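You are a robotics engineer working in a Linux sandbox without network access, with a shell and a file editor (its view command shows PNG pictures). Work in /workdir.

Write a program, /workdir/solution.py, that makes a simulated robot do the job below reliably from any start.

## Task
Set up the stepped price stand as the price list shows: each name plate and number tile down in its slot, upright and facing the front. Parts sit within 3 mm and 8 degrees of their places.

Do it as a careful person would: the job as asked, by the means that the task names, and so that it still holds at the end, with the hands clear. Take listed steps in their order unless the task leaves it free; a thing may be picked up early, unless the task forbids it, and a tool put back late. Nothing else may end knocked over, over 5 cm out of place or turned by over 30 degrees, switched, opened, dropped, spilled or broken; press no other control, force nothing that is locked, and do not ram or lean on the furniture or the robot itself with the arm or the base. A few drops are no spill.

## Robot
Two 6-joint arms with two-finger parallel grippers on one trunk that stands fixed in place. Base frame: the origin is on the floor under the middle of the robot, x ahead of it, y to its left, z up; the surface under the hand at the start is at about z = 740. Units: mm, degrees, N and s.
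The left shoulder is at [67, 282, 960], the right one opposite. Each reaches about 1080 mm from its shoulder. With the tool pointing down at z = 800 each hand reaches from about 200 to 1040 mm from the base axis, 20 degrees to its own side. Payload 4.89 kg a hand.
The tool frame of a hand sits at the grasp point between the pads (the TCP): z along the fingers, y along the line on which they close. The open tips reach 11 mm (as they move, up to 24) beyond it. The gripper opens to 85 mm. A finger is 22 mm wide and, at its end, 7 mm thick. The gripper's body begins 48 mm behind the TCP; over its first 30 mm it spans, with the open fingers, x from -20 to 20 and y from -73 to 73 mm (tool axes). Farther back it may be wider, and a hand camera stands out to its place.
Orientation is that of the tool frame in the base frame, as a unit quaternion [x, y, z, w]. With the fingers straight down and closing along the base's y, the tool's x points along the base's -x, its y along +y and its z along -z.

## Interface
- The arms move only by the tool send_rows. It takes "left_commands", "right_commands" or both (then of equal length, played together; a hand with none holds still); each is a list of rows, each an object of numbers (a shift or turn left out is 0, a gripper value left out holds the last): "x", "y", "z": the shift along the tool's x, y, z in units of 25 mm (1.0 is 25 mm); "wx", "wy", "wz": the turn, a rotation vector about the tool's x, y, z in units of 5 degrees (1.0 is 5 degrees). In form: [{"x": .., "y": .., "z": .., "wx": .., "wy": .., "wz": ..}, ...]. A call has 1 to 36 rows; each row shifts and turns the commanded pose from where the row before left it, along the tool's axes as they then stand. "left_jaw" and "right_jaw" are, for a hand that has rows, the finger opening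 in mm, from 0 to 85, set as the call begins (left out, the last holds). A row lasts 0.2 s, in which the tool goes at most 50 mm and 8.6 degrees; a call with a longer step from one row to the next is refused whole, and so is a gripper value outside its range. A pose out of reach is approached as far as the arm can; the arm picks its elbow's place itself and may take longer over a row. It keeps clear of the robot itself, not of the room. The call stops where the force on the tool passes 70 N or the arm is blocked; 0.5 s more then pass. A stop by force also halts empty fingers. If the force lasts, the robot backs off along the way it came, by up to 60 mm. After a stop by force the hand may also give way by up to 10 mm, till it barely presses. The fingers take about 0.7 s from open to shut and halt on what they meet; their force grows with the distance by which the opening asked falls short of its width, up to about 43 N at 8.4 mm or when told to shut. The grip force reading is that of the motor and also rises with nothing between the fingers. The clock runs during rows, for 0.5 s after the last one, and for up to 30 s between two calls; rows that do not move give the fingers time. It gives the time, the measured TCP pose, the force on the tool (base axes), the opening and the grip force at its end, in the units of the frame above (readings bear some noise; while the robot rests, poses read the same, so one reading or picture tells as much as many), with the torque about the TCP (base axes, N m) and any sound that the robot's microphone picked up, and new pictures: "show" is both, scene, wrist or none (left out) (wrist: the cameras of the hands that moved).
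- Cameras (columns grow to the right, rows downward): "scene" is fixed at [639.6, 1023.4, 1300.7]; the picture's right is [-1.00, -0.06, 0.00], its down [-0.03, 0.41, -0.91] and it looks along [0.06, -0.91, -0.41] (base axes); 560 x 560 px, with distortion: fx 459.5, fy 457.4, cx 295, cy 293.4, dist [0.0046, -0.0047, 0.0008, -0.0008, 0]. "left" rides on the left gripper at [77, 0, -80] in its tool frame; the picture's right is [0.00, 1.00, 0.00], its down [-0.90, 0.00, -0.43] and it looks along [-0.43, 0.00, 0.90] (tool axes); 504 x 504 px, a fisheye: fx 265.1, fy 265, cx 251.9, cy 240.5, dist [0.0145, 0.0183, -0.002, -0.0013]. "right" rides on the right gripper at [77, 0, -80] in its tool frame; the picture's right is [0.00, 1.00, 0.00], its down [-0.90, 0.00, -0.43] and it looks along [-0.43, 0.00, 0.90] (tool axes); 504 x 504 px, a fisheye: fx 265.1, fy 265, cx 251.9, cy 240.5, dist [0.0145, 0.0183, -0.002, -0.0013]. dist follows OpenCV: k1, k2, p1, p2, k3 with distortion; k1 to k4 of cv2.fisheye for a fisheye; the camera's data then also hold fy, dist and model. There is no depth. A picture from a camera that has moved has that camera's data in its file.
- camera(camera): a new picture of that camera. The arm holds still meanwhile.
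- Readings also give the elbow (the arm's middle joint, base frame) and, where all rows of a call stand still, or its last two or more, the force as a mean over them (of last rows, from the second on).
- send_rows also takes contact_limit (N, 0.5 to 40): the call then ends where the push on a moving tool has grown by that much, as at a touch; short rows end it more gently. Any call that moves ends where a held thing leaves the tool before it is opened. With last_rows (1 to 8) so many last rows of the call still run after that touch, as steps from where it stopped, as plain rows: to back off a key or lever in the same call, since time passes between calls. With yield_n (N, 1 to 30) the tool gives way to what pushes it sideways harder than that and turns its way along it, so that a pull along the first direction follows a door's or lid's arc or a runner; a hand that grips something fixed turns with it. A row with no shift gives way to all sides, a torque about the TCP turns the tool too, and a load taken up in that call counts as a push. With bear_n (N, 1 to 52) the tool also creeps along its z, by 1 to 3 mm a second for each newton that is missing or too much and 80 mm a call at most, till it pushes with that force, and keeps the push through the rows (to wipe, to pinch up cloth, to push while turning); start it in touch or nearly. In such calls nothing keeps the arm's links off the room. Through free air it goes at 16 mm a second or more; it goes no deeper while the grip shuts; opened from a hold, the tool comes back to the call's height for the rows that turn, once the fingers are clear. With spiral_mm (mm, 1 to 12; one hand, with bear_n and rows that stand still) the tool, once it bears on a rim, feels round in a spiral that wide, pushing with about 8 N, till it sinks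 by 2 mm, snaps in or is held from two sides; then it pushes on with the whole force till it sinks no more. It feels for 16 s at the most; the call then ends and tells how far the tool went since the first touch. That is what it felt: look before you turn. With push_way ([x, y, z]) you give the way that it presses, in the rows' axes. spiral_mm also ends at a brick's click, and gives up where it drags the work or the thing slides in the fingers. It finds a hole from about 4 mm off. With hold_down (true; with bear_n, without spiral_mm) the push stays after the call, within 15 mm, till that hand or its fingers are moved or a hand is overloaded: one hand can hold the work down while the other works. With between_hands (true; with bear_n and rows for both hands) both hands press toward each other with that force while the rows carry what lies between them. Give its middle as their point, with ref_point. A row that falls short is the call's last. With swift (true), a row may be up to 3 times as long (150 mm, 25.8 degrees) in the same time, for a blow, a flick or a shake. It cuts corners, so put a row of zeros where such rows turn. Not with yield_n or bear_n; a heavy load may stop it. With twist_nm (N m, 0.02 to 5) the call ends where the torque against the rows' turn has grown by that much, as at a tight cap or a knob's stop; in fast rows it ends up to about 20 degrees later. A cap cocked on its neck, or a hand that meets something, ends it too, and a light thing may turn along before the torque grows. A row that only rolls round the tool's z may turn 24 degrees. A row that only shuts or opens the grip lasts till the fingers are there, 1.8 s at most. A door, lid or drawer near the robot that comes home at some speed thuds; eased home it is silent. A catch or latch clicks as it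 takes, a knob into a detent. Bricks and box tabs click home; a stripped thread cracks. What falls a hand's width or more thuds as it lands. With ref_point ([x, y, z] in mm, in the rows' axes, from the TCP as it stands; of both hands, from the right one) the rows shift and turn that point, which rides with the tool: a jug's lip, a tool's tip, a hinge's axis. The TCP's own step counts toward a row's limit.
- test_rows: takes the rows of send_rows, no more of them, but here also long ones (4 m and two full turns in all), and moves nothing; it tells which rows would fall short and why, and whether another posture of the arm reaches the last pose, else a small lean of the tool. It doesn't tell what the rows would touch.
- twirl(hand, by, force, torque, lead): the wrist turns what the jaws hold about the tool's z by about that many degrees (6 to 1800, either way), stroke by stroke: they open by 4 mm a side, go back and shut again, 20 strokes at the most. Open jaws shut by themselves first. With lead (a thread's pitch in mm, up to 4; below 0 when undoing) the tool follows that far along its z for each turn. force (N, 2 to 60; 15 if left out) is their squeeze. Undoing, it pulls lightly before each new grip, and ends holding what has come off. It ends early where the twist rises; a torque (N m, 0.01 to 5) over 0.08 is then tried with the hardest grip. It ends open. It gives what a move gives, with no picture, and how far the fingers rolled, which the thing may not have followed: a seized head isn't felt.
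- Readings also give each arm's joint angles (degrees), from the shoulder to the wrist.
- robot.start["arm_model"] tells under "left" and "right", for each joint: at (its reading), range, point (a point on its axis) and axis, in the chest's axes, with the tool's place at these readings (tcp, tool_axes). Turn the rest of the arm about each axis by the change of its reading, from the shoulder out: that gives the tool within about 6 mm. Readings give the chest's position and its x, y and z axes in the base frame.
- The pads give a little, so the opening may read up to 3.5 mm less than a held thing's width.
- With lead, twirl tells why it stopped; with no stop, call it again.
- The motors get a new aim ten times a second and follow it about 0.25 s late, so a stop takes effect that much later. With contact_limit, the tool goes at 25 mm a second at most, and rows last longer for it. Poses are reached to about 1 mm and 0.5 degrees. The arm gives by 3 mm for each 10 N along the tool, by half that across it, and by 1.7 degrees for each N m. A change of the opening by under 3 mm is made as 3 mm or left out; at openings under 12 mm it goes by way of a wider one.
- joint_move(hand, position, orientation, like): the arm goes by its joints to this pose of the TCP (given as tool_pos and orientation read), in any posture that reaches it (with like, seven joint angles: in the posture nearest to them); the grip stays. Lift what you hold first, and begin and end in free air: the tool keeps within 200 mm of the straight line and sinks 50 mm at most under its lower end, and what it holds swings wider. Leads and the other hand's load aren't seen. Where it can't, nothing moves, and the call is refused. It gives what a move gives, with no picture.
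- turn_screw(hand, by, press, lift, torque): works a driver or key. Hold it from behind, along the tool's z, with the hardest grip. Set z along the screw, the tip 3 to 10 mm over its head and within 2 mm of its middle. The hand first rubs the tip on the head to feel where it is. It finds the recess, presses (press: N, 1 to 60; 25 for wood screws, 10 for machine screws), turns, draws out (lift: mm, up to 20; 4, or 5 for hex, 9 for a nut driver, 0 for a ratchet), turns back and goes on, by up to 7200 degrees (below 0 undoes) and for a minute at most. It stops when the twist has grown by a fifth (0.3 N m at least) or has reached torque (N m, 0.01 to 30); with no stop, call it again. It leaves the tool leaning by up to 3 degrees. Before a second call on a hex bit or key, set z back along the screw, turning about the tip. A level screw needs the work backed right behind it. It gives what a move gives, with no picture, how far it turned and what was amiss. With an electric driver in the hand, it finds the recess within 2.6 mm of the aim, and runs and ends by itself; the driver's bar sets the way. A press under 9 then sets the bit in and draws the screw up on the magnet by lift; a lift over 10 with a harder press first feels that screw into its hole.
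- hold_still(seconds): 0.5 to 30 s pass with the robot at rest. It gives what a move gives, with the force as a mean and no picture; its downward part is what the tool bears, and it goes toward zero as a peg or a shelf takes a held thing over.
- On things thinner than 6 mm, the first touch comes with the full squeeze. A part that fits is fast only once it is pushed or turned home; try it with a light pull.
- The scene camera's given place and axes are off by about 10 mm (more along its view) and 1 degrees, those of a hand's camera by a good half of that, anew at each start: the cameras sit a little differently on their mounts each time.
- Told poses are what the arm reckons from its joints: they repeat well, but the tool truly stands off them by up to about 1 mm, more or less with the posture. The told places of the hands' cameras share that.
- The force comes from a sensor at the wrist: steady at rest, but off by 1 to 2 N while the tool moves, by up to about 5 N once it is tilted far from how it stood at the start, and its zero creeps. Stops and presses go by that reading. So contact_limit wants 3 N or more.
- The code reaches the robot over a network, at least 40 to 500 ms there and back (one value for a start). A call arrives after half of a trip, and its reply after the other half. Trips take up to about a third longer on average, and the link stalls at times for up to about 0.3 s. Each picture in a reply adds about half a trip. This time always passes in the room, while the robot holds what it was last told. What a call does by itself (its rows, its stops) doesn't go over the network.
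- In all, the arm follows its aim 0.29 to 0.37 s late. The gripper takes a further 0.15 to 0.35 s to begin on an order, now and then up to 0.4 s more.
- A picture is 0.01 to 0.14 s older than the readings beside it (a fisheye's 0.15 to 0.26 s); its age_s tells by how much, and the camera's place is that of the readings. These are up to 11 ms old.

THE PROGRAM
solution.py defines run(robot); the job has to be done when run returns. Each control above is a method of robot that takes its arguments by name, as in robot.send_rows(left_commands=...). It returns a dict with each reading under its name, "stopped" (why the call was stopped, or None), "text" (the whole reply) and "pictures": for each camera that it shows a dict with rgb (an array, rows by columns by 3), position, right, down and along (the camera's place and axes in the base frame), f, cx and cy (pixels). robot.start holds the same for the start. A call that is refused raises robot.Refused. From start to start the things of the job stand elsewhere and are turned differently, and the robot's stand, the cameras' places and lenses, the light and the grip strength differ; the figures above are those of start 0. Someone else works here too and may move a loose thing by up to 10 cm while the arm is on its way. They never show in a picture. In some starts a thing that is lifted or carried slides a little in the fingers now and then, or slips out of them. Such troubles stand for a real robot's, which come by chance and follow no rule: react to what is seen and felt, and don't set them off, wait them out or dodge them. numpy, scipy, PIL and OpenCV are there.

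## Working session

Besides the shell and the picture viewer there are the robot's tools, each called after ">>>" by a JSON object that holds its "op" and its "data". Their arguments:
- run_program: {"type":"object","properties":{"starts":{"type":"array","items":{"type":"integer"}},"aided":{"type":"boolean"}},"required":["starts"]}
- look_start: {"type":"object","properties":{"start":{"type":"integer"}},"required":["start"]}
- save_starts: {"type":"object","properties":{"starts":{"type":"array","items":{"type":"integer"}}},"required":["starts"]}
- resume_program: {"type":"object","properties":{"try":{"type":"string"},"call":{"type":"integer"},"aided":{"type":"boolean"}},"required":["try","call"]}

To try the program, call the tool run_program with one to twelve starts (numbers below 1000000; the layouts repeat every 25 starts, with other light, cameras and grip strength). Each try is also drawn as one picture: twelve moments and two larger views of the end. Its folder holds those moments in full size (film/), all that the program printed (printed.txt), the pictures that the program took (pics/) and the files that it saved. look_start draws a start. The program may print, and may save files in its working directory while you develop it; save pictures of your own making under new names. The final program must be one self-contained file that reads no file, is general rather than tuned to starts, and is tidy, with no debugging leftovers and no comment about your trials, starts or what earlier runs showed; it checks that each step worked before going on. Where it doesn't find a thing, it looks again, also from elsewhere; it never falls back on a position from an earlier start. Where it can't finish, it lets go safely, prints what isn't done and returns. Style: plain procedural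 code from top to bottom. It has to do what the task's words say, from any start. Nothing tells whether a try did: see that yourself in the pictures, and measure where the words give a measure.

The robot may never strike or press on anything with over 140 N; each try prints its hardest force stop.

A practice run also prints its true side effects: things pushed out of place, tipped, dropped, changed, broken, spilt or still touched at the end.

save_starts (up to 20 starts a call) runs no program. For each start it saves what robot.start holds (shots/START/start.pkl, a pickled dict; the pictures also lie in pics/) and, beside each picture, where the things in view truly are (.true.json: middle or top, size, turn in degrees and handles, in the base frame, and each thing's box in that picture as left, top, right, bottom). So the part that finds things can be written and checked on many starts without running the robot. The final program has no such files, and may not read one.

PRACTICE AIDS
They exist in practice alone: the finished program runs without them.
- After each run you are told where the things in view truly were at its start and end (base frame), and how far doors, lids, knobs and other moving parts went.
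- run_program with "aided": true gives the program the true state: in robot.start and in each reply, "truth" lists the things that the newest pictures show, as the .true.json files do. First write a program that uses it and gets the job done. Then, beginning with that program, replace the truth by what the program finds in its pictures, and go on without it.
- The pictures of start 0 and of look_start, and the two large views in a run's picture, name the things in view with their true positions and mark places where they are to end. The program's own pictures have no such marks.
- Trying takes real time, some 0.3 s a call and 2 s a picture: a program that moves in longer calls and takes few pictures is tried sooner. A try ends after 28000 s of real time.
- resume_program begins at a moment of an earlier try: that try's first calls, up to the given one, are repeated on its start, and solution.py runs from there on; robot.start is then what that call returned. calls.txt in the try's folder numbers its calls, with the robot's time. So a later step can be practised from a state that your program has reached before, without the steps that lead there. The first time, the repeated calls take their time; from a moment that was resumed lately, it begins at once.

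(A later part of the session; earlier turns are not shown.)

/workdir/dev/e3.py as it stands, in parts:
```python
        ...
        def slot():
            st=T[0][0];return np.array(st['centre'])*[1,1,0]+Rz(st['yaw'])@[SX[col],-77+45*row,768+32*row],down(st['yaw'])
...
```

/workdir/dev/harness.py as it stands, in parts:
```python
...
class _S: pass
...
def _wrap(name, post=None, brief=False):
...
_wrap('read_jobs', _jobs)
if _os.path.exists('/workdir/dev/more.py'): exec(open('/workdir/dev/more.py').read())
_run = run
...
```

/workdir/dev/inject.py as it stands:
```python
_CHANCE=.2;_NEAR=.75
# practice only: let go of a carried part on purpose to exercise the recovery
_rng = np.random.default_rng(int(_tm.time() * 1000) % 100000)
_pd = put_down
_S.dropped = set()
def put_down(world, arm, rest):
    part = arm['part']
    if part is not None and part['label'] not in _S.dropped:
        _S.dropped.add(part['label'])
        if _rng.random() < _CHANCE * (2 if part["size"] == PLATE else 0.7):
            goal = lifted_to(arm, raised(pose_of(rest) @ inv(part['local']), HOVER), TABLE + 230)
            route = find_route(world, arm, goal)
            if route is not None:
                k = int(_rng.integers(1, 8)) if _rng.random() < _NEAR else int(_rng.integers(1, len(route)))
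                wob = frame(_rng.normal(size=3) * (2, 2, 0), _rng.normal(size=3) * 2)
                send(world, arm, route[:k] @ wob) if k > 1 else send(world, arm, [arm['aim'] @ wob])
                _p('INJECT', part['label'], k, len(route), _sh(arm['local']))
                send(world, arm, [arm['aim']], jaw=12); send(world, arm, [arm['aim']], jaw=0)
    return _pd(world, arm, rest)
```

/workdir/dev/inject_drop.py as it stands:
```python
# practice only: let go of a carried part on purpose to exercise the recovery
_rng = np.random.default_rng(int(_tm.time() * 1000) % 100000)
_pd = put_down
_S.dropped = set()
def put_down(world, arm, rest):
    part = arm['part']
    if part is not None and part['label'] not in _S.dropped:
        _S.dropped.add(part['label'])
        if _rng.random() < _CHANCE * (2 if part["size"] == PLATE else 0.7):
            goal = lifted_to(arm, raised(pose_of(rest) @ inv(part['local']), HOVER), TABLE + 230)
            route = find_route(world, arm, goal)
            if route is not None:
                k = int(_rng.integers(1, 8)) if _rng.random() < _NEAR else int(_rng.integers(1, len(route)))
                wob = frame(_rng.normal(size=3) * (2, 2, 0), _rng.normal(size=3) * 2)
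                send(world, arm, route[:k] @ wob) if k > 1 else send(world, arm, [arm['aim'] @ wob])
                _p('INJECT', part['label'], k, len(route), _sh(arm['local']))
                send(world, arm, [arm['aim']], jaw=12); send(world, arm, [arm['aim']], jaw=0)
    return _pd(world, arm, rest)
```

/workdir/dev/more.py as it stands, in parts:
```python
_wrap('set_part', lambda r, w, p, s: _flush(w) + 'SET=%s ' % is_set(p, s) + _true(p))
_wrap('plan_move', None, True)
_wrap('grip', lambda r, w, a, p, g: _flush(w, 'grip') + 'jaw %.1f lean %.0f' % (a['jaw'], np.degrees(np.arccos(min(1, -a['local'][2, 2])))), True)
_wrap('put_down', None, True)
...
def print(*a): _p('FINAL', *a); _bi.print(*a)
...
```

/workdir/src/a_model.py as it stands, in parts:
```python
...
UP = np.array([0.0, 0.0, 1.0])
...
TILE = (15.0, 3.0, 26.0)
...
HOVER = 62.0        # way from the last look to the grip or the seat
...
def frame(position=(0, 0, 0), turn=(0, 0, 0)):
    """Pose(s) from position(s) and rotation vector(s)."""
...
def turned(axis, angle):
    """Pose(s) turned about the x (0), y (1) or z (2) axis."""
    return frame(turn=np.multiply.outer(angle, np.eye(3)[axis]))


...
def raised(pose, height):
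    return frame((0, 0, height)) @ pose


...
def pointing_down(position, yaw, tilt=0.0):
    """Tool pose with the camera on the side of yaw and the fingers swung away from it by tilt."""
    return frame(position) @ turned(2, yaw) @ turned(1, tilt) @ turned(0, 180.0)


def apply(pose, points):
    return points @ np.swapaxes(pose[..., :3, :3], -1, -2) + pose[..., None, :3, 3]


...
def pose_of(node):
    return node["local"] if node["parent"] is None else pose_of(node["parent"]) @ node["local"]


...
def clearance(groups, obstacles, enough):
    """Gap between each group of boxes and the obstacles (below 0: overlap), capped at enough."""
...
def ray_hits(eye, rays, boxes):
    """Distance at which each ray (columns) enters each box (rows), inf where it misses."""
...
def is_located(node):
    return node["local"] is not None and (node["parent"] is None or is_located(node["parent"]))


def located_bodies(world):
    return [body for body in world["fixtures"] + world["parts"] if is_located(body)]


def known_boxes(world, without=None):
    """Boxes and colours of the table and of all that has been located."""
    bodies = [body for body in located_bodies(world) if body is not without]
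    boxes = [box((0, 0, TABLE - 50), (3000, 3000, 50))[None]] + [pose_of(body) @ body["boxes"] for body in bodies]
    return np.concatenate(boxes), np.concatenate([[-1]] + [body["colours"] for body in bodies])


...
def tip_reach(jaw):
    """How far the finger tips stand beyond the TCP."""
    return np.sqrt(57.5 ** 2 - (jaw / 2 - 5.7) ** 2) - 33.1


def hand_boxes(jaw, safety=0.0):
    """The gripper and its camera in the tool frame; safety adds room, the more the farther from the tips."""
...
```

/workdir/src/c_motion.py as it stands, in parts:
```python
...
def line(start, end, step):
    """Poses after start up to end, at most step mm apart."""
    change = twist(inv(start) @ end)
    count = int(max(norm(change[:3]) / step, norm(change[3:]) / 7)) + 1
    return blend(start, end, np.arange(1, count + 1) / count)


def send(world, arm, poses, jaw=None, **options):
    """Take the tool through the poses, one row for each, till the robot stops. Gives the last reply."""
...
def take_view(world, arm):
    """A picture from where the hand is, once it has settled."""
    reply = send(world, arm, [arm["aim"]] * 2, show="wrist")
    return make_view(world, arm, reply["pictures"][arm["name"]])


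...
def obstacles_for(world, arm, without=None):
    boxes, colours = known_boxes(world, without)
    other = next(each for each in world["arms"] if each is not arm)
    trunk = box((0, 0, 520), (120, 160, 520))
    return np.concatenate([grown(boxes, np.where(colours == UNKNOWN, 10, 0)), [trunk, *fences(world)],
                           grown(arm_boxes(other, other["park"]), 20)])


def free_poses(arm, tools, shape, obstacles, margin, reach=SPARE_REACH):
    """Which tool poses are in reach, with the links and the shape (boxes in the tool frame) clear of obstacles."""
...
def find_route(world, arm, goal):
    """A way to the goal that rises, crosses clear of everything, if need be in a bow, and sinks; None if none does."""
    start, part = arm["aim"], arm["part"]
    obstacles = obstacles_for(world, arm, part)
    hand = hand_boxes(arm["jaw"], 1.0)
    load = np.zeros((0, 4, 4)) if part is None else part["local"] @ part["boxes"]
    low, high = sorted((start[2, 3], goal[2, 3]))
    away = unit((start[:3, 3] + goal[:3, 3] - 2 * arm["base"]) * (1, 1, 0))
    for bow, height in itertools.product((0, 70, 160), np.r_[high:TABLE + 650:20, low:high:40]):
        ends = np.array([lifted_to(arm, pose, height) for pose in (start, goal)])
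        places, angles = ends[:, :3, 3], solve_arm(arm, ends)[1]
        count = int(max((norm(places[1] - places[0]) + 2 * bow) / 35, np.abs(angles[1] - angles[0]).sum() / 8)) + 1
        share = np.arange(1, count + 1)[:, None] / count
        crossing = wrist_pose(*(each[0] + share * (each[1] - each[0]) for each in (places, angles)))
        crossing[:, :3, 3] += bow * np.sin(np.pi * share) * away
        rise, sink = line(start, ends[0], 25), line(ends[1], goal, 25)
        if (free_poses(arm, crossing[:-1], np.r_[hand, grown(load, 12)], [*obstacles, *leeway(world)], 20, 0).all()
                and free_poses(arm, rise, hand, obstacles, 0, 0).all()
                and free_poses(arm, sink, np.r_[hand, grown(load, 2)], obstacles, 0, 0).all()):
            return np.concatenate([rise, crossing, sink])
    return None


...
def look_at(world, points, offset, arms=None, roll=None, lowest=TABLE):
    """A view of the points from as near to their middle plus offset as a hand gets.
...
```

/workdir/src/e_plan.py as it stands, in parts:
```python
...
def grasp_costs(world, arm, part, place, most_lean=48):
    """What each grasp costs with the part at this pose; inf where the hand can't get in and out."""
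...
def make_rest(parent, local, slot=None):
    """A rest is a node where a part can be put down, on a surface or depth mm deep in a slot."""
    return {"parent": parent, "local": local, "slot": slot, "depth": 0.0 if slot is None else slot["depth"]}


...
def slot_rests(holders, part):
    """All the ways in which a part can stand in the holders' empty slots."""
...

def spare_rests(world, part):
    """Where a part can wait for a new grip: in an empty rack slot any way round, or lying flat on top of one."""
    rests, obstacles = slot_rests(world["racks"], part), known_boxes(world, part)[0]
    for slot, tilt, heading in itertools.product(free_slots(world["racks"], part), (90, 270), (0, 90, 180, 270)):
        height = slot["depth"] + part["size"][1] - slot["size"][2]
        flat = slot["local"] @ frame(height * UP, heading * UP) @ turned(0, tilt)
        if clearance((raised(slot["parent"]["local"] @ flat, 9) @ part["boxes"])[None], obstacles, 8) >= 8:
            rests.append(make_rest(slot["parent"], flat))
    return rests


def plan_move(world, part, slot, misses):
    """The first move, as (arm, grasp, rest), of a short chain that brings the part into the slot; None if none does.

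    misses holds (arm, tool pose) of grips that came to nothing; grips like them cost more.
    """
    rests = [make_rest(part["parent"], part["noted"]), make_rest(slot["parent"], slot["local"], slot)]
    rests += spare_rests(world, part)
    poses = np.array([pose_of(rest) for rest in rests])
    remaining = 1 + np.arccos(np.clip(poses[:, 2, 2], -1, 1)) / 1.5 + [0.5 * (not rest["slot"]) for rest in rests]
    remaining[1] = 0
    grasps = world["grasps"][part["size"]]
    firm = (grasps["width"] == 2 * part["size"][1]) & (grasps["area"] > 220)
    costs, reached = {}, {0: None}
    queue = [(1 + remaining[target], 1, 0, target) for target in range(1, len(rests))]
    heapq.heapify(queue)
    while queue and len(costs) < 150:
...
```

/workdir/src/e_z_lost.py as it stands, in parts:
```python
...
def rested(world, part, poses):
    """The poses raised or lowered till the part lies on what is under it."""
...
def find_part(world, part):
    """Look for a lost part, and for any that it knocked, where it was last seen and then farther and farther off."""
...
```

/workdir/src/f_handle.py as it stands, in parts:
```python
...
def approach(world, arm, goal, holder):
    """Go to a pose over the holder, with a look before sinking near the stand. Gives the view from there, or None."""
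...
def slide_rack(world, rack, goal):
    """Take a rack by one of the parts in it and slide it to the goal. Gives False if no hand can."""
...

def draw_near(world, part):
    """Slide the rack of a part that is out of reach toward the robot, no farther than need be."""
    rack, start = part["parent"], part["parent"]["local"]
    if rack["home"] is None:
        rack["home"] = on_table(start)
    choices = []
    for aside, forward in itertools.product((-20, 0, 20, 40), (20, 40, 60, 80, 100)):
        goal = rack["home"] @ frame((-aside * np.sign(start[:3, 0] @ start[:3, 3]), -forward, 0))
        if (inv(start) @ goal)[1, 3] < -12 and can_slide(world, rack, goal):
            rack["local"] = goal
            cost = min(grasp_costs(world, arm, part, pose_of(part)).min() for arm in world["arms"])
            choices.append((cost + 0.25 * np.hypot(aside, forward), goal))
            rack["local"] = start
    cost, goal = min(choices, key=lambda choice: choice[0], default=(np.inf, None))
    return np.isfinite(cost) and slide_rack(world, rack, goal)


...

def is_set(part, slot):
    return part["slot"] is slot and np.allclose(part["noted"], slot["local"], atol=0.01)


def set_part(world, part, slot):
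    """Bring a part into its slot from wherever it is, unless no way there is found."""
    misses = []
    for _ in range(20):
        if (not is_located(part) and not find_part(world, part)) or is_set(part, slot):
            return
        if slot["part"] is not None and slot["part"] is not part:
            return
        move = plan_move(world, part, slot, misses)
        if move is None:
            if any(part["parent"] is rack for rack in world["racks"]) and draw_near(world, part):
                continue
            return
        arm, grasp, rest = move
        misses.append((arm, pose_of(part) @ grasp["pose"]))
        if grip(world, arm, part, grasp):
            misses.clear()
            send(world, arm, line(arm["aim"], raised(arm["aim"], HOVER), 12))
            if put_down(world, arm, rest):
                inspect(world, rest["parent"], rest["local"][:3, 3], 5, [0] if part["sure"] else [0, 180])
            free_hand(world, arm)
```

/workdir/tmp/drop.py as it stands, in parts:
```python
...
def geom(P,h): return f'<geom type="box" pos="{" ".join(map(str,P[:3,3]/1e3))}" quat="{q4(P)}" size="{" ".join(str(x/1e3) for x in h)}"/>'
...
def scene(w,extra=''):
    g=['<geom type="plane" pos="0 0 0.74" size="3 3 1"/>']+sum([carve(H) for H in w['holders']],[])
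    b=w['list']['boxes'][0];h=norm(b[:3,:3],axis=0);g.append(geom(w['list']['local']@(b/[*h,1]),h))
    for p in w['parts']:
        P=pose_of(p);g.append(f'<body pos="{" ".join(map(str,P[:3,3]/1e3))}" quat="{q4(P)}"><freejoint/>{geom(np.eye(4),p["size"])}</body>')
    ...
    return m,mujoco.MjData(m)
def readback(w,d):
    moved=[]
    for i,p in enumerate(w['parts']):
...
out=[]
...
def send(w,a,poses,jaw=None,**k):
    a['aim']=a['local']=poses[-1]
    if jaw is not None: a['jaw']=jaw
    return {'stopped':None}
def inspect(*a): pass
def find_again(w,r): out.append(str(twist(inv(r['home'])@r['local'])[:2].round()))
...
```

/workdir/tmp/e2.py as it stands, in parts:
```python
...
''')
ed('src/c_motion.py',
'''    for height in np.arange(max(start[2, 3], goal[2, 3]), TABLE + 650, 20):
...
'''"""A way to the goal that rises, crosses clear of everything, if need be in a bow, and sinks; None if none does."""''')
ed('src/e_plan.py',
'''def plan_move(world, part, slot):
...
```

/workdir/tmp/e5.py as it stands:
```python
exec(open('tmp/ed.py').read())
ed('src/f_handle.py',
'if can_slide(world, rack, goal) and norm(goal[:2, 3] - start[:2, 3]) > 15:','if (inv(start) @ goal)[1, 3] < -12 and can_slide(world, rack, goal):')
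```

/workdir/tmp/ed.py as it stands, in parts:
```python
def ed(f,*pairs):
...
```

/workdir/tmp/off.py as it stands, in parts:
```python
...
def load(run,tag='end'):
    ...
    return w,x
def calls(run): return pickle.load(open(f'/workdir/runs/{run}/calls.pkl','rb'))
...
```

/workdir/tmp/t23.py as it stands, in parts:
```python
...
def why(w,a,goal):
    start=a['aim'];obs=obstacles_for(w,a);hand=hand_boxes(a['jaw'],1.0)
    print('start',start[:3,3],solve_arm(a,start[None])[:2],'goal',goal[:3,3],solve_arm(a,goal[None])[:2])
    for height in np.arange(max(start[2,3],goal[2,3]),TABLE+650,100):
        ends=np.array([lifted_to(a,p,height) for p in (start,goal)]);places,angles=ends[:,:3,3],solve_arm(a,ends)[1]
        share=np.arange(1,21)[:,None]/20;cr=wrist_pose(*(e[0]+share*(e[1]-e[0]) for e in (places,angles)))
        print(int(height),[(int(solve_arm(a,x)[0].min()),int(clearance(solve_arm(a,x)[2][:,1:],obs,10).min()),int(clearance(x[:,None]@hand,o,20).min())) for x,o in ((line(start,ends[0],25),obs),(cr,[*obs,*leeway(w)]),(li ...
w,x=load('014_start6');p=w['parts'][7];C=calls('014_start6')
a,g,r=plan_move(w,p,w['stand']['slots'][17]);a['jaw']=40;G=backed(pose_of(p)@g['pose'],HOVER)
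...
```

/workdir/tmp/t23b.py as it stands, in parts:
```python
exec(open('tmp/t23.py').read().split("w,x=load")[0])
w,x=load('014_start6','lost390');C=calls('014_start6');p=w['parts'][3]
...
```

```bash
cd /workdir && for r in runs/*; do [ -f $r/log.txt ] && grep -B3 -E "! call.*(left the|leaves|held thing)" $r/log.txt | awk -v r=$r '/INJECT/{i=1} /< grip/{g=$4} /! call.*(left the|leaves|held thing)/{if(!i)print r,g,$0; i=0}' | sed 's/  */ /g' | cut -c6-210; done
```

```text
012_start3 4#7 ! call 340 stopped in row 1 (right hand): the held thing left the tool; the comma [518.5, -200.2, 866.8] [0.0, -0.1, -0.1] 0.0
012_start51 5#9 ! call 137 stopped in row 4 (left hand): the held thing left the tool; the comman [510.8, 77.5, 942.8] [0.3, 0.4, -0.8] 0.0
013_start3 ! call 324 stopped in row 1 (left hand): the held thing left the tool; the comman [486.3, -102.1, 787.8] [0.0, 0.6, 1.6] 0.0
013_start3 0#1 ! call 368 stopped in row 5 (left hand): the held thing left the tool; the comman thud [485.4, -102.3, 946.4] [-0.9, 0.9, 1.4] 0.0
014_start6 8#12 ! call 314 stopped in row 6 (left hand): the held thing left the tool; the comman [542.8, 216.6, 851.8] [0.1, 0.4, -0.5] 0.0
014_start7 9#14 ! call 347 stopped in row 14 (left hand): the held thing left the tool; the comma thud [701.7, -121.8, 970.2] [-0.3, -0.4, -0.3] 0.0
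```

```bash
cd /workdir && cat > tmp/x1.py <<'EOF'
exec('def why'+open('tmp/t23.py').read().split("w,x=load")[0].split('def why')[1].replace('obstacles_for(w,a)','obstacles_for(w,a,a["part"])'))
_tr=travel
def travel(w,a,g):
    r=_tr(w,a,g)
    if not r and not w.get('shown'):
        w['shown']=1;print(a['name'],a['jaw'],a['part'] is not None,out);why(w,a,g)
        for b in located_bodies(w):
            for nm,T in (('start',raised(a['aim'],20)),('goal',g)):
                c=clearance((T@hand_boxes(a['jaw'],1.))[None],pose_of(b)@b['boxes'],5)[0]
                if c<5: print(nm,b.get('label',b['name']),c)
    return r
EOF
export OMP_NUM_THREADS=1 OPENBLAS_NUM_THREADS=1; (timeout 570 python3 tmp/drop.py "[1070]" 0.7 tmp/x1.py > tmp/o1.txt 2>&1 & timeout 570 python3 tmp/drop.py "[1074]" 0.7 tmp/x1.py > tmp/o2.txt 2>&1; wait); cat tmp/o1.txt tmp/o2.txt | cut -c1-250
```

```text
left 16.0 False ['CO.30/6', '[DROP COXINHA on plate rack z761 tilt0 +0]', 'QU.0/6', '[ 20. -20.]', 'CH.0/6', '[ 20. -40.]', 'CH.0/6', '[ 20. -60.]', 'CH.0/6', '[ 20. -80.]', 'CH.0/6', '[  20. -100.]', 'LATER', 'X-.0/6', 'MA.15/6', 'QU.0/6', '7.0/6', 
start [833.66 441.64 849.86] (array([8.48]), array([[  1.84, -32.82,  32.71, -39.96]])) goal [797.8  436.82 874.21] (array([48.84]), array([[   3.43,   38.02,   26.16, -150.58]]))
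874 [(4, 10, -1), (19, 10, -15), (48, 10, 4)]
974 [(10, 10, -5), (23, 10, 20), (48, 10, 4)]
1074 [(11, 10, -5), (21, 10, 20), (48, 10, 4)]
1174 [(7, 10, -5), (14, 10, 20), (48, 10, 4)]
1274 [(-148, 10, 0), (-136, 10, 20), (48, 10, 4)]
1374 [(-207, 10, 0), (-196, 10, 20), (48, 10, 4)]
start COXINHA -4.1565838786848985
goal COXINHA 4.499999999999992
1070 [DROP COXINHA on plate rack z761 tilt0 +0] [ 20. -20.] [ 20. -40.] [ 20. -60.] [ 20. -80.] [  20. -100.] LATER MA.15/6 CO.45/52 NOROUTE1 NOROUTE1 NOROUTE1 NOROUTE1 NOROUTE1 NOROUTE1 NOROUTE1 NOROUTE1 NOROUTE1 NOROUTE1 NOROUTE1 NOROUTE1 NOROUTE1 
left 52.0 True ['MA.0/6', '[DROP MARMITEX on plate rack z761 tilt0 +0]', 'MA.45/52']
start [490.56 881.4  843.41] (array([30.09]), array([[ 63.47, -43.96, -10.8 ,  11.  ]])) goal [480.41 946.13 870.86] (array([51.63]), array([[ 50.61, -28.83,  36.18, 132.99]]))
870 [(30, 10, 2), (31, 10, 7), (51, 10, 20)]
970 [(30, 10, 2), (31, 10, 7), (51, 10, 20)]
1070 [(30, 10, 2), (21, 10, 7), (51, 10, 20)]
1170 [(10, 10, 3), (-14, 10, 20), (24, 10, 20)]
1270 [(11, 10, 6), (-16, 10, 20), (20, 10, 20)]
1370 [(-137, 10, 2), (-135, 10, 13), (18, 10, 20)]
1074 [DROP MARMITEX on plate rack z761 tilt0 +0] MA.45/52 NOROUTE2 MA.45/6 3
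```

```bash
cd /workdir && cat > tmp/e6.py <<'EOF'
exec(open('tmp/ed.py').read())
ed('src/c_motion.py','itertools.product((0, 70, 160),','itertools.product((0, 70, -90, 160),')
ed('src/e_plan.py',
'''def spare_rests(world, part):
    """Where a part can wait for a new grip: in an empty rack slot any way round, or lying flat on top of one."""
    rests, obstacles = slot_rests(world["racks"], part), known_boxes(world, part)[0]
''','''def is_clear(world, part, rest):
    """Whether nothing lies in the way of a part that is lowered to the rest."""
    margin = 8 if rest["slot"] is None else 0
    above = raised(pose_of(rest), rest["depth"] + margin + 1) @ part["boxes"]
    return clearance(above[None], known_boxes(world, part)[0], margin)[0] >= margin


def spare_rests(world, part):
    """Where a part can wait for a new grip: in an empty rack slot any way round, or lying flat on top of one."""
    rests = slot_rests(world["racks"], part)
''',
'''        flat = slot["local"] @ frame(height * UP, heading * UP) @ turned(0, tilt)
        if clearance((raised(slot["parent"]["local"] @ flat, 9) @ part["boxes"])[None], obstacles, 8) >= 8:
            rests.append(make_rest(slot["parent"], flat))
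    return rests
''','''        rests.append(make_rest(slot["parent"], slot["local"] @ frame(height * UP, heading * UP) @ turned(0, tilt)))
    return [rest for rest in rests if is_clear(world, part, rest)]
''',
'''    rests += spare_rests(world, part)
''','''    if not is_clear(world, part, rests[1]):
        return None
    rests += spare_rests(world, part)
''')
ed('src/f_handle.py',
'''def draw_near(world, part):
    """Slide the rack of a part that is out of reach toward the robot, no farther than need be."""
''','''def draw_near(world, part, slot):
    """Slide a part's rack toward the robot, no farther than need be, if the part can then be brought to the slot."""
''',
'''    cost, goal = min(choices, key=lambda choice: choice[0], default=(np.inf, None))
    return np.isfinite(cost) and slide_rack(world, rack, goal)
''','''    for cost, goal in sorted(choices, key=lambda choice: choice[0]):
        rack["local"] = goal
        helps = np.isfinite(cost) and plan_move(world, part, slot, []) is not None
        rack["local"] = start
        if helps and slide_rack(world, rack, goal):
            return True
    return False
''',
'''def is_set(part, slot):''','''def nudge(world, part):
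    """Drag a loose part toward freer ground with the shut finger tips pressed on it. Gives False if no hand can."""
    random, pose, choices = world["random"], pose_of(part), []
    solid, others = pose @ part["boxes"], known_boxes(world, part)[0]
    middle = np.mean([holder["local"][:3, 3] for holder in world["holders"]], axis=0)
    for arm in world["arms"] * 150:
        sky = apply(pose, random.uniform(-0.4, 0.4, (1, 3)) * TILE)[0] + 200 * UP
        spot = sky - ray_hits(sky, -UP[None], solid)[0] * UP
        tool = pointing_down(spot, random.uniform(0, 360), random.normal(0, 15)) @ frame(-tip_reach(0) * UP)
        way = frame(np.outer(np.linspace(0, random.uniform(15, 50), 4), turned(2, random.uniform(0, 360))[:3, 0]))
        tools = np.concatenate([[raised(tool, HOVER)], way @ raised(tool, 2)])
        if free_poses(arm, tools, hand_boxes(0, 1.0), obstacles_for(world, arm, part), 0).all():
            gaps = clearance(raised(way, 4)[:, None] @ solid, others, 0)
            if gaps.min() > gaps[0] - 3:
                cost = min(80, grasp_costs(world, arm, part, rested(world, part, way[-1:] @ pose)[0]).min())
                cost += norm(tools[-1, :3, 3] - middle) / 4 + 100 * tool[2, 2] + 10 * arm["parked"]
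                choices.append((cost, arm, tool, way[-1]))
    if not choices:
        return False
    _, arm, tool, shift = min(choices, key=lambda choice: choice[0])
    if not arm["calibrated"]:
        calibrate(world, arm)
    send(world, arm, [arm["aim"]], jaw=0)
    if approach(world, arm, raised(tool, HOVER), part["parent"]) is not None:
        if send(world, arm, line(arm["aim"], raised(tool, -3), 4), contact_limit=5)["stopped"]:
            send(world, arm, line(arm["aim"], shift @ arm["aim"], 3), bear_n=6, push_way=(-tool[2, :3]).tolist())
        send(world, arm, line(arm["aim"], raised(arm["aim"], HOVER), 16))
        give_up_for_lost(part)
    return True


def is_set(part, slot):''',
'''        if slot["part"] is not None and slot["part"] is not part:
            return
''','''        if not is_clear(world, part, make_rest(slot["parent"], slot["local"], slot)):
            return
''',
'''            if any(part["parent"] is rack for rack in world["racks"]) and draw_near(world, part):
                continue
            return
''','''            if any(part["parent"] is rack for rack in world["racks"]) and draw_near(world, part, slot):
                continue
            nudges += 1
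            if part["slot"] is None and nudges < 3 and nudge(world, part):
                continue
            return
''','    misses = []\n','    misses, nudges = [], 0\n')
ed('src/e_plan.py','''    if not is_clear(world, part, rests[1]):
        return None
''','')
ed('tmp/drop.py','def inspect(*a): pass','''def take_view(w,a): return 1
def holders_in_place(*a): return True
def calibrate(w,a): a['calibrated']=True
def inspect(w,h,c,r,b):
    try: look_at(w,apply(h['local'],c)+np.array([(x,y,0) for x in (-42,42) for y in (-42,42)]),h['local'][:3,:3]@(0,-125,140))
    except RuntimeError: out.append('NOLOOK')
def give_up_for_lost(p): pass
def drag(w,a,end):
    T=raised(a['aim'],15);g=''.join(geom(b/[*norm(b[:3,:3],axis=0),1],norm(b[:3,:3],axis=0)).replace('<geom','<geom friction="1.1" mass="0.02"') for b in frame(-T[:3,3])@T@hand_boxes(0))
    m,d=scene(w,f'<body gravcomp="1" pos="{" ".join(map(str,T[:3,3]/1e3))}">'+''.join(f'<joint type="slide" axis="{x}" damping="100"/>' for x in ('1 0 0','0 1 0','0 0 1'))+g+'</body>')
    s=(end-a['aim'])[:2,3]/1e3;F=0
    for k in range(4500):
        f=6000*(s*np.clip((k-600)/2000,0,1)-d.qpos[-3:-1]);F=max(F,norm(f));d.qfrc_applied[-3:]=*f,(-6 if k<2700 else 6);mujoco.mj_step(m,d)
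    out.append('NUDGE%s F%d '%((s*1e3).round(),F)+str([(p['label'],int(pose_of(p)[2,3]),int(np.degrees(np.arccos(min(1,abs(pose_of(p)[2,1])))))) for p in readback(w,d)]))''',
'''    a['aim']=a['local']=poses[-1]
''','''    if 'bear_n' in k: drag(w,a,poses[-1])
    a['aim']=a['local']=poses[-1]
''',"return {'stopped':None}","return {'stopped':k.get('contact_limit')==5}")
EOF
python3 tmp/e6.py; export OMP_NUM_THREADS=1 OPENBLAS_NUM_THREADS=1; (timeout 570 python3 tmp/drop.py "[1017,1079,1029,1033,1067,1074,1070]" 0.7 > tmp/o1.txt 2>&1 & (timeout 300 python3 tmp/drop.py "[15,76,41]" 0.6; timeout 270 python3 tmp/drop.py "[1007,1013]" 0.7) > tmp/o2.txt 2>&1; wait); cat tmp/o1.txt tmp/o2.txt | cut -c1-420
```

```text
1017 [DROP QUILO on None z743 tilt0 +0] NUDGE[39.  1.] F5 [('QUILO', 743, 0)] NUDGE[  4. -19.] F3 [('QUILO', 743, 0)] QU.0/52 QU.45/52 QU.45/6 21
1079 [DROP COXINHA on None z743 tilt0 +0] NUDGE[39.  1.] F5 [('COXINHA', 743, 0)] NUDGE[48.  0.] F6 [('COXINHA', 743, 0)] CO.0/52 CO.45/52 CO.45/6 17
1029 [DROP MARMITEX on stand z822 tilt51 +0] NUDGE[42.  4.] F7 [('MARMITEX', 822, 51)] NUDGE[-15.  -4.] F6 [('MARMITEX', 822, 51)] LATER NUDGE[20.  8.] F4 [('MARMITEX', 822, 51)] NUDGE[-16.  -2.] F12 [('MARMITEX', 822, 53)] 0.15/6 NUDGE[18.  8.] F6 [] NUDGE[-39. -10.] F6 [('MARMITEX', 822, 51)] FAIL [('MARMITEX', array([-69., -12.,  82., 142.,  -0.,  -0.]))] 22
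1033 [ 20. -40.] [DROP MARMITEX on stand z851 tilt41 +0] NUDGE[ 9. 43.] F8 [('MARMITEX', 851, 47)] MA.48/52 MA.45/52 MA.45/6 26
1067 [DROP COXINHA on stand z787 tilt48 +0] NUDGE[-21.  37.] F6 [('COXINHA', 787, 48)] NUDGE[ 6. 38.] F8 [('COXINHA', 787, 40)] CO.41/52 CO.45/52 CO.45/6 13
1074 [DROP MARMITEX on plate rack z761 tilt0 +0] MA.45/52 MA.45/6 3
15 [DROP 9 on stand z782 tilt64 +0] NUDGE[-25. -23.] F3 [('9', 761, 0)] 9R0/30 9R45/30 48
76 [DROP 0 on stand z782 tilt90 +0] NUDGE[-8. 41.] F3 [('0', 782, 89)] 0.0/52 0.45/6 10
41 [DROP 9 on stand z782 tilt59 +0] LATER 9.15/6 0.15/6 FAIL [('9', array([ 97., -65.,  42.,  26., -87., -21.]))] 126
1007 CO.15/6 [DROP COXINHA on plate rack z761 tilt0 +0] [ 40. -40.] CO.0/52 CO.45/52 CO.45/6 36
```

```bash
cd /workdir && python3 - <<'EOF'
exec(open('tmp/ed.py').read())
ed('src/f_handle.py','''    for cost, goal in sorted(choices, key=lambda choice: choice[0]):
        rack["local"] = goal''','''    for cost, goal in sorted(choices, key=lambda choice: choice[0])[::3]:
        rack["local"] = goal''')
open('dev/inject_nudge.py','w').write('''
_pm = plan_move
_S.nudged = set()
def plan_move(world, part, *a):
    if part['slot'] is None and part['label'] not in _S.nudged:
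        _S.nudged.add(part['label'])
        if _rng.random() < _NUDGE and nudge(world, part) and not is_located(part) and not find_part(world, part): raise RuntimeError('lost after nudge')
    return _pm(world, part, *a)
''')
ed('dev/more.py',"_wrap('plan_move', None, True)","_wrap('plan_move', None, True)\n_wrap('attempt', None, True) if 0 else None")
EOF
(echo "_CHANCE=.17;_NEAR=.75;_NUDGE=.3"; cat dev/inject_drop.py dev/inject_nudge.py) > dev/inject.py; ./build.sh; rm -rf runs/00[1-9]_* runs/010_* runs/011_*
```

```text
1754 solution.py
```

>>> {"op": "run_program", "data": {"starts": [2,5,19,21], "aided": true}}

```text
start 2: the program ran to its end; ended at 2802 s after 935 calls; force stops 0; side effects: none; picture: runs/015_start2/film.png
truly, at the start (base frame, mm): stepped price stand middle [804.0, -41.0, 809.0], turned -134.0 degrees; kilo name plate middle [893.0, 289.0, 772.0], turned -138.0 degrees; number six tile middle [692.0, -220.0, 772.0], turned -136.0 degrees; number four tile middle [553.0, -229.0, 772.0], turned -136.0 degrees; number nine tile middle [578.0, -331.0, 772.0], turned -136.0 degrees; number zero tile middle [567.0, -91.0, 772.0], turned -136.0 degrees; takeaway name plate middle [1113.0, 244.0, 772.0], turned -138.0 degrees; number one tile middle [452.0, -201.0, 772.0], turned -136.0 degrees; number nine tile middle [539.0, -368.0, 772.0], turned -136.0 degrees; number five tile middle [515.0, -266.0, 772.0], turned -136.0 degrees; number zero tile middle [529.0, -128.0, 772.0], turned -136.0 degrees; burger name plate middle [953.0, 222.0, 772.0], turned -138.0 degrees; number one tile middle [414.0, -238.0, 772.0], turned -136.0 degrees; number three tile middle [591.0, -192.0, 772.0], turned -136.0 degrees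; number eight tile middle [616.0, -294.0, 772.0], turned -136.0 degrees; number zero tile middle [491.0, -165.0, 772.0], turned -136.0 degrees
truly, at the end (base frame, mm): stepped price stand middle [804.0, -41.0, 809.0], turned -134.0 degrees; kilo name plate middle [905.0, -21.0, 874.0], turned -134.0 degrees; number six tile middle [842.0, -86.0, 874.0], turned -134.0 degrees; number four tile middle [817.0, -111.0, 874.0], turned -134.0 degrees; number nine tile middle [785.0, -80.0, 842.0], turned -134.0 degrees; number zero tile middle [727.0, -140.0, 842.0], turned -134.0 degrees; takeaway name plate middle [873.0, 10.0, 842.0], turned -134.0 degrees; number one tile middle [810.0, -54.0, 842.0], turned -134.0 degrees; number nine tile middle [784.0, -146.0, 874.0], turned -134.0 degrees; number five tile middle [751.0, -115.0, 842.0], turned -134.0 degrees; number zero tile middle [758.0, -171.0, 874.0], turned -134.0 degrees; burger name plate middle [840.0, 41.0, 810.0], turned -135.0 degrees; number one tile middle [778.0, -23.0, 810.0], turned -134.0 degrees; number three tile middle [753.0, -48.0, 810.0], turned -134.0 degrees; number eight tile middle [719.0, -83.0, 810.0], turned -134.0 degrees; number zero tile middle [695.0, -108.0, 810.0], turned -134.0 degrees
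The stand shows the price list.

start 5: the program ran to its end; ended at 1125 s after 386 calls; force stops 0; side effects: none; picture: runs/015_start5/film.png
truly, at the start (base frame, mm): stepped price stand middle [834.0, 97.0, 809.0], turned -138.0 degrees; kilo name plate middle [888.0, 407.0, 772.0], turned -134.0 degrees; number six tile middle [710.0, -98.0, 772.0], turned -136.0 degrees; number four tile middle [571.0, -106.0, 772.0], turned -136.0 degrees; number nine tile middle [595.0, -208.0, 772.0], turned -136.0 degrees; number zero tile middle [586.0, 32.0, 772.0], turned -136.0 degrees; takeaway name plate middle [1110.0, 380.0, 772.0], turned -134.0 degrees; number one tile middle [471.0, -78.0, 772.0], turned -136.0 degrees; number nine tile middle [557.0, -244.0, 772.0], turned -136.0 degrees; number five tile middle [533.0, -143.0, 772.0], turned -136.0 degrees; number zero tile middle [547.0, -4.0, 772.0], turned -136.0 degrees; burger name plate middle [953.0, 345.0, 772.0], turned -134.0 degrees; number one tile middle [432.0, -114.0, 772.0], turned -136.0 degrees; number three tile middle [609.0, -70.0, 772.0], turned -136.0 degrees; number eight tile middle [633.0, -171.0, 772.0], turned -136.0 degrees; number zero tile middle [509.0, -41.0, 772.0], turned -136.0 degrees
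truly, at the end (base frame, mm): stepped price stand middle [834.0, 97.0, 809.0], turned -138.0 degrees; kilo name plate middle [936.0, 110.0, 874.0], turned -138.0 degrees; number six tile middle [869.0, 50.0, 874.0], turned -138.0 degrees; number four tile middle [843.0, 26.0, 874.0], turned -137.0 degrees; number nine tile middle [808.0, -7.0, 874.0], turned -138.0 degrees; number zero tile middle [780.0, -31.0, 874.0], turned -138.0 degrees; takeaway name plate middle [906.0, 145.0, 842.0], turned -138.0 degrees; number one tile middle [839.0, 83.0, 842.0], turned -138.0 degrees; number nine tile middle [812.0, 59.0, 842.0], turned -138.0 degrees; number five tile middle [777.0, 27.0, 842.0], turned -138.0 degrees; number zero tile middle [720.0, 35.0, 810.0], turned -138.0 degrees; burger name plate middle [875.0, 177.0, 810.0], turned -138.0 degrees; number one tile middle [809.0, 116.0, 810.0], turned -138.0 degrees; number three tile middle [782.0, 92.0, 810.0], turned -138.0 degrees; number eight tile middle [747.0, 60.0, 810.0], turned -138.0 degrees; number zero tile middle [750.0, 3.0, 842.0], turned -137.0 degrees
The stand shows the price list.

start 19: the program ran to its end; ended at 2809 s after 862 calls; force stops 0; side effects: ps tile13 is still touched; picture: runs/015_start19/film.png
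truly, at the start (base frame, mm): stepped price stand middle [486.0, 599.0, 809.0], turned 12.0 degrees; kilo name plate middle [330.0, 809.0, 772.0], turned -90.0 degrees; number six tile middle [540.0, 349.0, 772.0], turned -84.0 degrees; number four tile middle [463.0, 234.0, 772.0], turned -84.0 degrees; number nine tile middle [558.0, 191.0, 772.0], turned -84.0 degrees; number zero tile middle [361.0, 329.0, 772.0], turned -84.0 degrees; takeaway name plate middle [510.0, 942.0, 772.0], turned -90.0 degrees; number one tile middle [379.0, 171.0, 772.0], turned -84.0 degrees; number nine tile middle [564.0, 138.0, 772.0], turned -84.0 degrees; number five tile middle [468.0, 181.0, 772.0], turned -84.0 degrees; number zero tile middle [367.0, 276.0, 772.0], turned -84.0 degrees; burger name plate middle [420.0, 808.0, 772.0], turned -90.0 degrees; number one tile middle [385.0, 118.0, 772.0], turned -84.0 degrees; number three tile middle [457.0, 286.0, 772.0], turned -84.0 degrees; number eight tile middle [552.0, 243.0, 772.0], turned -84.0 degrees; number zero tile middle [373.0, 224.0, 772.0], turned -84.0 degrees
truly, at the end (base frame, mm): stepped price stand middle [486.0, 599.0, 809.0], turned 12.0 degrees; kilo name plate middle [391.0, 637.0, 874.0], turned 12.0 degrees; number six tile middle [479.0, 656.0, 874.0], turned 12.0 degrees; number four tile middle [514.0, 664.0, 874.0], turned 12.0 degrees; number nine tile middle [561.0, 674.0, 874.0], turned 12.0 degrees; number zero tile middle [596.0, 682.0, 874.0], turned 12.0 degrees; takeaway name plate middle [400.0, 594.0, 842.0], turned 12.0 degrees; number one tile middle [489.0, 612.0, 842.0], turned 12.0 degrees; number nine tile middle [523.0, 620.0, 842.0], turned 12.0 degrees; number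 five tile middle [625.0, 550.0, 778.0], turned 12.0 degrees; number zero tile middle [118.0, 326.0, 800.0], turned -65.0 degrees; burger name plate middle [410.0, 549.0, 810.0], turned 12.0 degrees; number one tile middle [497.0, 568.0, 810.0], turned 12.0 degrees; number three tile middle [533.0, 576.0, 810.0], turned 12.0 degrees; number eight tile middle [580.0, 586.0, 810.0], turned 12.0 degrees; number zero tile middle [606.0, 638.0, 842.0], turned 12.0 degrees
Not done: the tile for slot 10 of the stand, from its front left

start 21: the program ran to its end; ended at 2000 s after 691 calls; force stops 0; side effects: none; picture: runs/015_start21/film.png
truly, at the start (base frame, mm): stepped price stand middle [517.0, 533.0, 809.0], turned -90.0 degrees; kilo name plate middle [356.0, 800.0, 772.0], turned -86.0 degrees; number six tile middle [519.0, 324.0, 772.0], turned -90.0 degrees; number four tile middle [429.0, 219.0, 772.0], turned -90.0 degrees; number nine tile middle [519.0, 165.0, 772.0], turned -90.0 degrees; number zero tile middle [339.0, 325.0, 772.0], turned -90.0 degrees; takeaway name plate middle [525.0, 948.0, 772.0], turned -86.0 degrees; number one tile middle [339.0, 166.0, 772.0], turned -90.0 degrees; number nine tile middle [519.0, 112.0, 772.0], turned -90.0 degrees; number five tile middle [429.0, 166.0, 772.0], turned -90.0 degrees; number zero tile middle [339.0, 272.0, 772.0], turned -90.0 degrees; burger name plate middle [446.0, 807.0, 772.0], turned -86.0 degrees; number one tile middle [339.0, 113.0, 772.0], turned -90.0 degrees; number three tile middle [429.0, 272.0, 772.0], turned -90.0 degrees; number eight tile middle [519.0, 218.0, 772.0], turned -90.0 degrees; number zero tile middle [339.0, 219.0, 772.0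], turned -90.0 degrees
truly, at the end (base frame, mm): stepped price stand middle [517.0, 533.0, 809.0], turned -90.0 degrees; kilo name plate middle [574.0, 619.0, 874.0], turned -89.0 degrees; number six tile middle [575.0, 528.0, 874.0], turned -89.0 degrees; number four tile middle [575.0, 492.0, 874.0], turned -90.0 degrees; number nine tile middle [576.0, 444.0, 874.0], turned -90.0 degrees; number zero tile middle [486.0, 407.0, 810.0], turned -90.0 degrees; takeaway name plate middle [529.0, 618.0, 842.0], turned -89.0 degrees; number one tile middle [485.0, 528.0, 810.0], turned -89.0 degrees; number nine tile middle [530.0, 492.0, 842.0], turned -90.0 degrees; number five tile middle [531.0, 444.0, 842.0], turned -89.0 degrees; number zero tile middle [530.0, 408.0, 842.0], turned -89.0 degrees; burger name plate middle [484.0, 617.0, 810.0], turned -90.0 degrees; number one tile middle [529.0, 528.0, 842.0], turned -90.0 degrees; number three tile middle [485.0, 491.0, 810.0], turned -89.0 degrees; number eight tile middle [485.0, 444.0, 810.0], turned -89.0 degrees; number zero tile middle [576.0, 408.0, 874.0], turned -89.0 degrees
The stand shows the price list.
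```

```bash
cd /workdir; python3 tmp/sm.py '015*' | grep -v "^    "; python3 tmp/rec.py '015_start19' | uniq | cut -c1-330
```

```text
015_start19 ['READ_OK'] [('0.91', '0.10')] conf [0.85, 0.92, 0.67, 0.77] part 0.09 set 80 / 84 spiral 1 again 0 0 lost 7  2798 FINAL Not done: the tile for slot 10 of the stand, from its front left
015_start2 ['READ_OK'] [('0.89', '0.12')] conf [0.8, 0.59, 0.61, 0.59] part 0.05 set 21 / 21 spiral 4 again 0 5 lost 11  2794 FINAL The stand shows the price list.
015_start21 ['READ_OK'] [('0.93', '0.12')] conf [0.82, 0.89, 0.75, 0.77] part 0.16 set 21 / 21 spiral 9 again 0 0 lost 8  1994 FINAL The stand shows the price list.
015_start5 ['READ_OK'] [('0.93', '0.11')] conf [0.82, 0.88, 0.88, 0.82] part 0.88 set 21 / 21 spiral 1 again 0 2 lost 0  1116 FINAL The stand shows the price list.
== 015_start19
QUILO#16 
    l6>stand[0, 0, 0] gT0 INJ !99 pF S110:0.95 z760  plateR [0.7 0.5 0.4] 90/90.0 S118:0.95 z760  plateR [-0.5 0.5 -0.3] 90/90.0 FF[0.00,-1.00,0.00,-1.00] QUILO#16 
    l52>plate rack[-127, 0, 127] gT45 pT FT[0.96,-0.99,-0.92,-0.98] QUILO#16 
    l6>plate rack[0, 0, 180] gT45 H147:1.00[0.9, 0.2, -1.1, -0.1, 0.0, -0.1][-2.1, 0.4, 0.8]0/0.4 !148 pT FT[0.00,-0.65,0.00,-1.00] QUILO#16 
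    l6>stand[0, 0, 0] gT1 H161:1.00[0.2, 0.3, -3.2, -0.0, 0.2, -0.1][-1.7, -0.2, 2.6]0/0.2 pT set_part=True
7#11 
    l6>stand[0, 0, 0] gT0 H177:0.73[1.4, -0.1, -23.8, -0.2, 1.9, 0.0][0.0]None !178 !179sp pT GONE184 S193:1.00 z786  stand S201:0.90 z786  stand FT[-1.00,-0.46,-0.71,0.98] 7#11 
    l6>stand[0, 0, 0] gT14 pT set_part=True
0#1 
    l6>stand[0, 0, 0] gT0 INJ !306 pF S317:0.92 z743  None [-1. 0. 1.] 90/90.0 S325:0.95 z743  None [ 1. 0.1 -1.1] 90/90.0 FF[0.00,-1.00,0.00,-1.00] 0#1 
    r30>tile rack[0, 127, 127] gT0 !344drop pF !345 S356:no S364:no S372:no S380:no S388:no S396:no S404:no S412:no S420:no S428:no S434:no set_part=False
0#1 S570:no S578:no S586:no S594:no S602:no S610:no S618:no S626:no S634:no S642:no S648:no set_part=False
0#1 S664:no S672:no S680:0.68 z825  None S689:no S697:no S705:no S713:no S721:0.60 z876  None S729:no S737:no S745:no S753:no S759:no set_part=False
0#0 set_part=True
0#1 S775:no S783:no S791:no S799:no S807:no S815:no S823:no S831:no S839:no S847:no S853:no set_part=False
```

```bash
cd /workdir && grep -n "SEEK 325" -A32 runs/015_start19/log.txt | grep -v HOLD | cut -c1-250; python3 - <<'EOF'
import pickle
C=pickle.load(open('runs/015_start19/calls.pkl','rb'))
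for n in range(339,350):
    k,r=C[n][1:];h='left' if 'left_commands' in k else 'right'
    print(n,h,len(k[h+'_commands']),{a:b for a,b in k.items() if 'commands' not in a},r[h+'_tool_pos'],r[h+'_gripper_width'],r[h+'_force'],r['stopped'],r.get('heard'))
EOF
```

```text
348:    SEEK 325 True [297.2 244.2 742.9  65.1  75.5  75.5] 0.95  None TRUE-est [ 1.   0.1 -1.1] tilt 90/90.0
349-    FRONT False [0.00,-1.00,0.00,-1.00] 0#1 
350-  < find_part = True TRUE-est [-1.  -0.   1.1] tilt 90/90.0 t=1003 cpu=15.3
351-  < plan_move  0#1 rest(stand [126. -32.  70.   0.   0.   0.]) []  = [right,grasp(30.0 [  0.  22.   2.  69.  69. -69.]),rest(tile rack [-53. -90.  21.   0. 127. 127.])]  t=1003 cpu=7.5
352-    > calibrate  right 
353-      < look_at  arr(334, 3) [  0.   0. 290.] [right] -140  = view328 right stray [-2.  3.  2.] lean 5 t=1039 cpu=0.1
354-      < look_at  arr(334, 3) [  0.   0. 290.] [right] -50  = view330 right stray [-3. -1.  3.] lean 9 t=1045 cpu=0.1
355-      < look_at  arr(787, 3) [  0.   0. 290.] [right] -10  = view332 right stray [ -41. -106.   41.] lean 41 t=1052 cpu=0.1
356-      < look_at  arr(334, 3) [  0.   0. 290.] [right] 50  = view334 right stray [-1.  0.  2.] lean 4 t=1061 cpu=0.1
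357-      < look_at  arr(334, 3) [  0.   0. 290.] [right] 140  = view336 right stray [-1.  0.  2.] lean 9 t=1067 cpu=0.1
358-      < confidence  [view328,view330,view332,view334,view336] tile rack  = 0.96  t=1067 cpu=0.0
359-    < calibrate = None MOUNT [-2.43  0.16 -0.99 -0.1   0.17 -0.14] price list [674.  223.8 742.5 -91.4] | tile rack [464.1 233.6 740.2 -83.7] | plate rack [419.2 875.3 739.4 -90.3] | stand [485.8 599.4 739.7  12.2] t=1067 cpu=1.1
361-    < part_in_place  [view339] 0#1  = True 1.00 [-1.2 -0.   0.5 -0. ] TRUE-est [0.1 0.  0.5] tilt 90/90.0 t=1074 cpu=0.0
362-  < grip  right 0#1 grasp(30.0 [  0.  22.   2.  69.  69. -69.])  = True jaw 29.9 lean 0 t=1080 cpu=1.1
363-    ! call 344  stopped in row 17 (right hand): the held thing left the tool; the comm thud [313.9, 149.6, 1239.4] [0.7, 1.0, 0.5] 0.0
364-  < put_down  right rest(tile rack [-53. -90.  21.   0. 127. 127.])  = False  t=1094 cpu=0.2
365-  > find_part  0#1 
366-      ! call 345   thud [403.7, 70.9, 980.9] [0.3, 0.5, 0.3] 0.0
367-    < look_at  arr(4, 3) [  25.42 -117.28  290.  ]  = view347 right stray [ 0. -2.  3.] lean 1 t=1102 cpu=0.2
369-    < look_at  arr(4, 3) [117.28  25.42 290.  ]  = view349 right stray [3. 1. 3.] lean 3 t=1108 cpu=0.1
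371-    < look_at  arr(4, 3) [-25.42 117.28 290.  ]  = view353 left stray [0. 2. 4.] lean 7 t=1127 cpu=0.2
373-    < look_at  arr(4, 3) [-117.28  -25.42  290.  ]  = view355 left stray [-0.  3.  6.] lean 5 t=1132 cpu=0.1
375-    < part_in_place  [view347,view349,view353,view355] 0#2  = True 1.00 [-0.2  0.1 -0.  -0.1] TRUE-est [-0.1 -0.7 -0. ] tilt 0/0.0 t=1132 cpu=0.1
376-    < part_in_place  [view347,view349,view353,view355] 1#3  = True 1.00 [ 0.1 -0.  -0.   0.2] TRUE-est [-0.2 -1.4  0. ] tilt 0/0.3 t=1132 cpu=0.0
377-    < part_in_place  [view347,view349,view353,view355] 4#7  = True 1.00 [-0.1 -0.  -0.   0.1] TRUE-est [-0.5 -1.  -0.1] tilt 0/0.2 t=1132 cpu=0.0
378-    < part_in_place  [view347,view349,view353,view355] 5#9  = True 0.98 [-0.1  0.   0.   0.1]  t=1132 cpu=0.0
379-    SEEK 356 False
380-    < look_at  arr(4, 3) [100.9  -64.95 290.  ]  = view357 left stray [ 3. -1.  4.] lean 3 t=1144 cpu=0.1
339 right 2 {'show': 'wrist'} [294.8, 243.8, 826.7] 40.3 [0.3, 0.7, 0.3] None None
340 right 14 {'contact_limit': 10} [294.0, 245.3, 765.4] 40.3 [0.8, 0.3, 0.7] None None
341 right 1 {'right_jaw': 0.0} [293.9, 245.4, 765.6] 29.9 [0.3, 0.4, 0.5] None None
342 right 6 {} [294.2, 245.3, 827.2] 29.9 [0.5, 0.5, -0.3] None None
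343 right 36 {} [275.6, 111.4, 1385.8] 29.9 [0.4, 0.8, 0.4] None None
344 right 33 {} [313.9, 149.6, 1239.4] 0.0 [0.7, 1.0, 0.5] stopped in row 17 (right hand): the held thing left the tool; the commanded pose is now the measured one thud
345 right 18 {} [403.7, 70.9, 980.9] 0.0 [0.3, 0.5, 0.3] None thud
346 right 1 {'right_jaw': 85.0} [403.7, 70.9, 981.1] 85.3 [0.6, 1.0, 0.0] None None
347 right 2 {'show': 'wrist'} [403.7, 70.9, 981.1] 85.3 [0.2, 0.6, 0.1] None None
348 right 14 {} [388.3, 238.6, 979.5] 85.3 [0.3, -0.1, 0.4] None None
349 right 2 {'show': 'wrist'} [388.3, 238.5, 979.6] 85.3 [-0.3, 0.1, 0.5] None None
```

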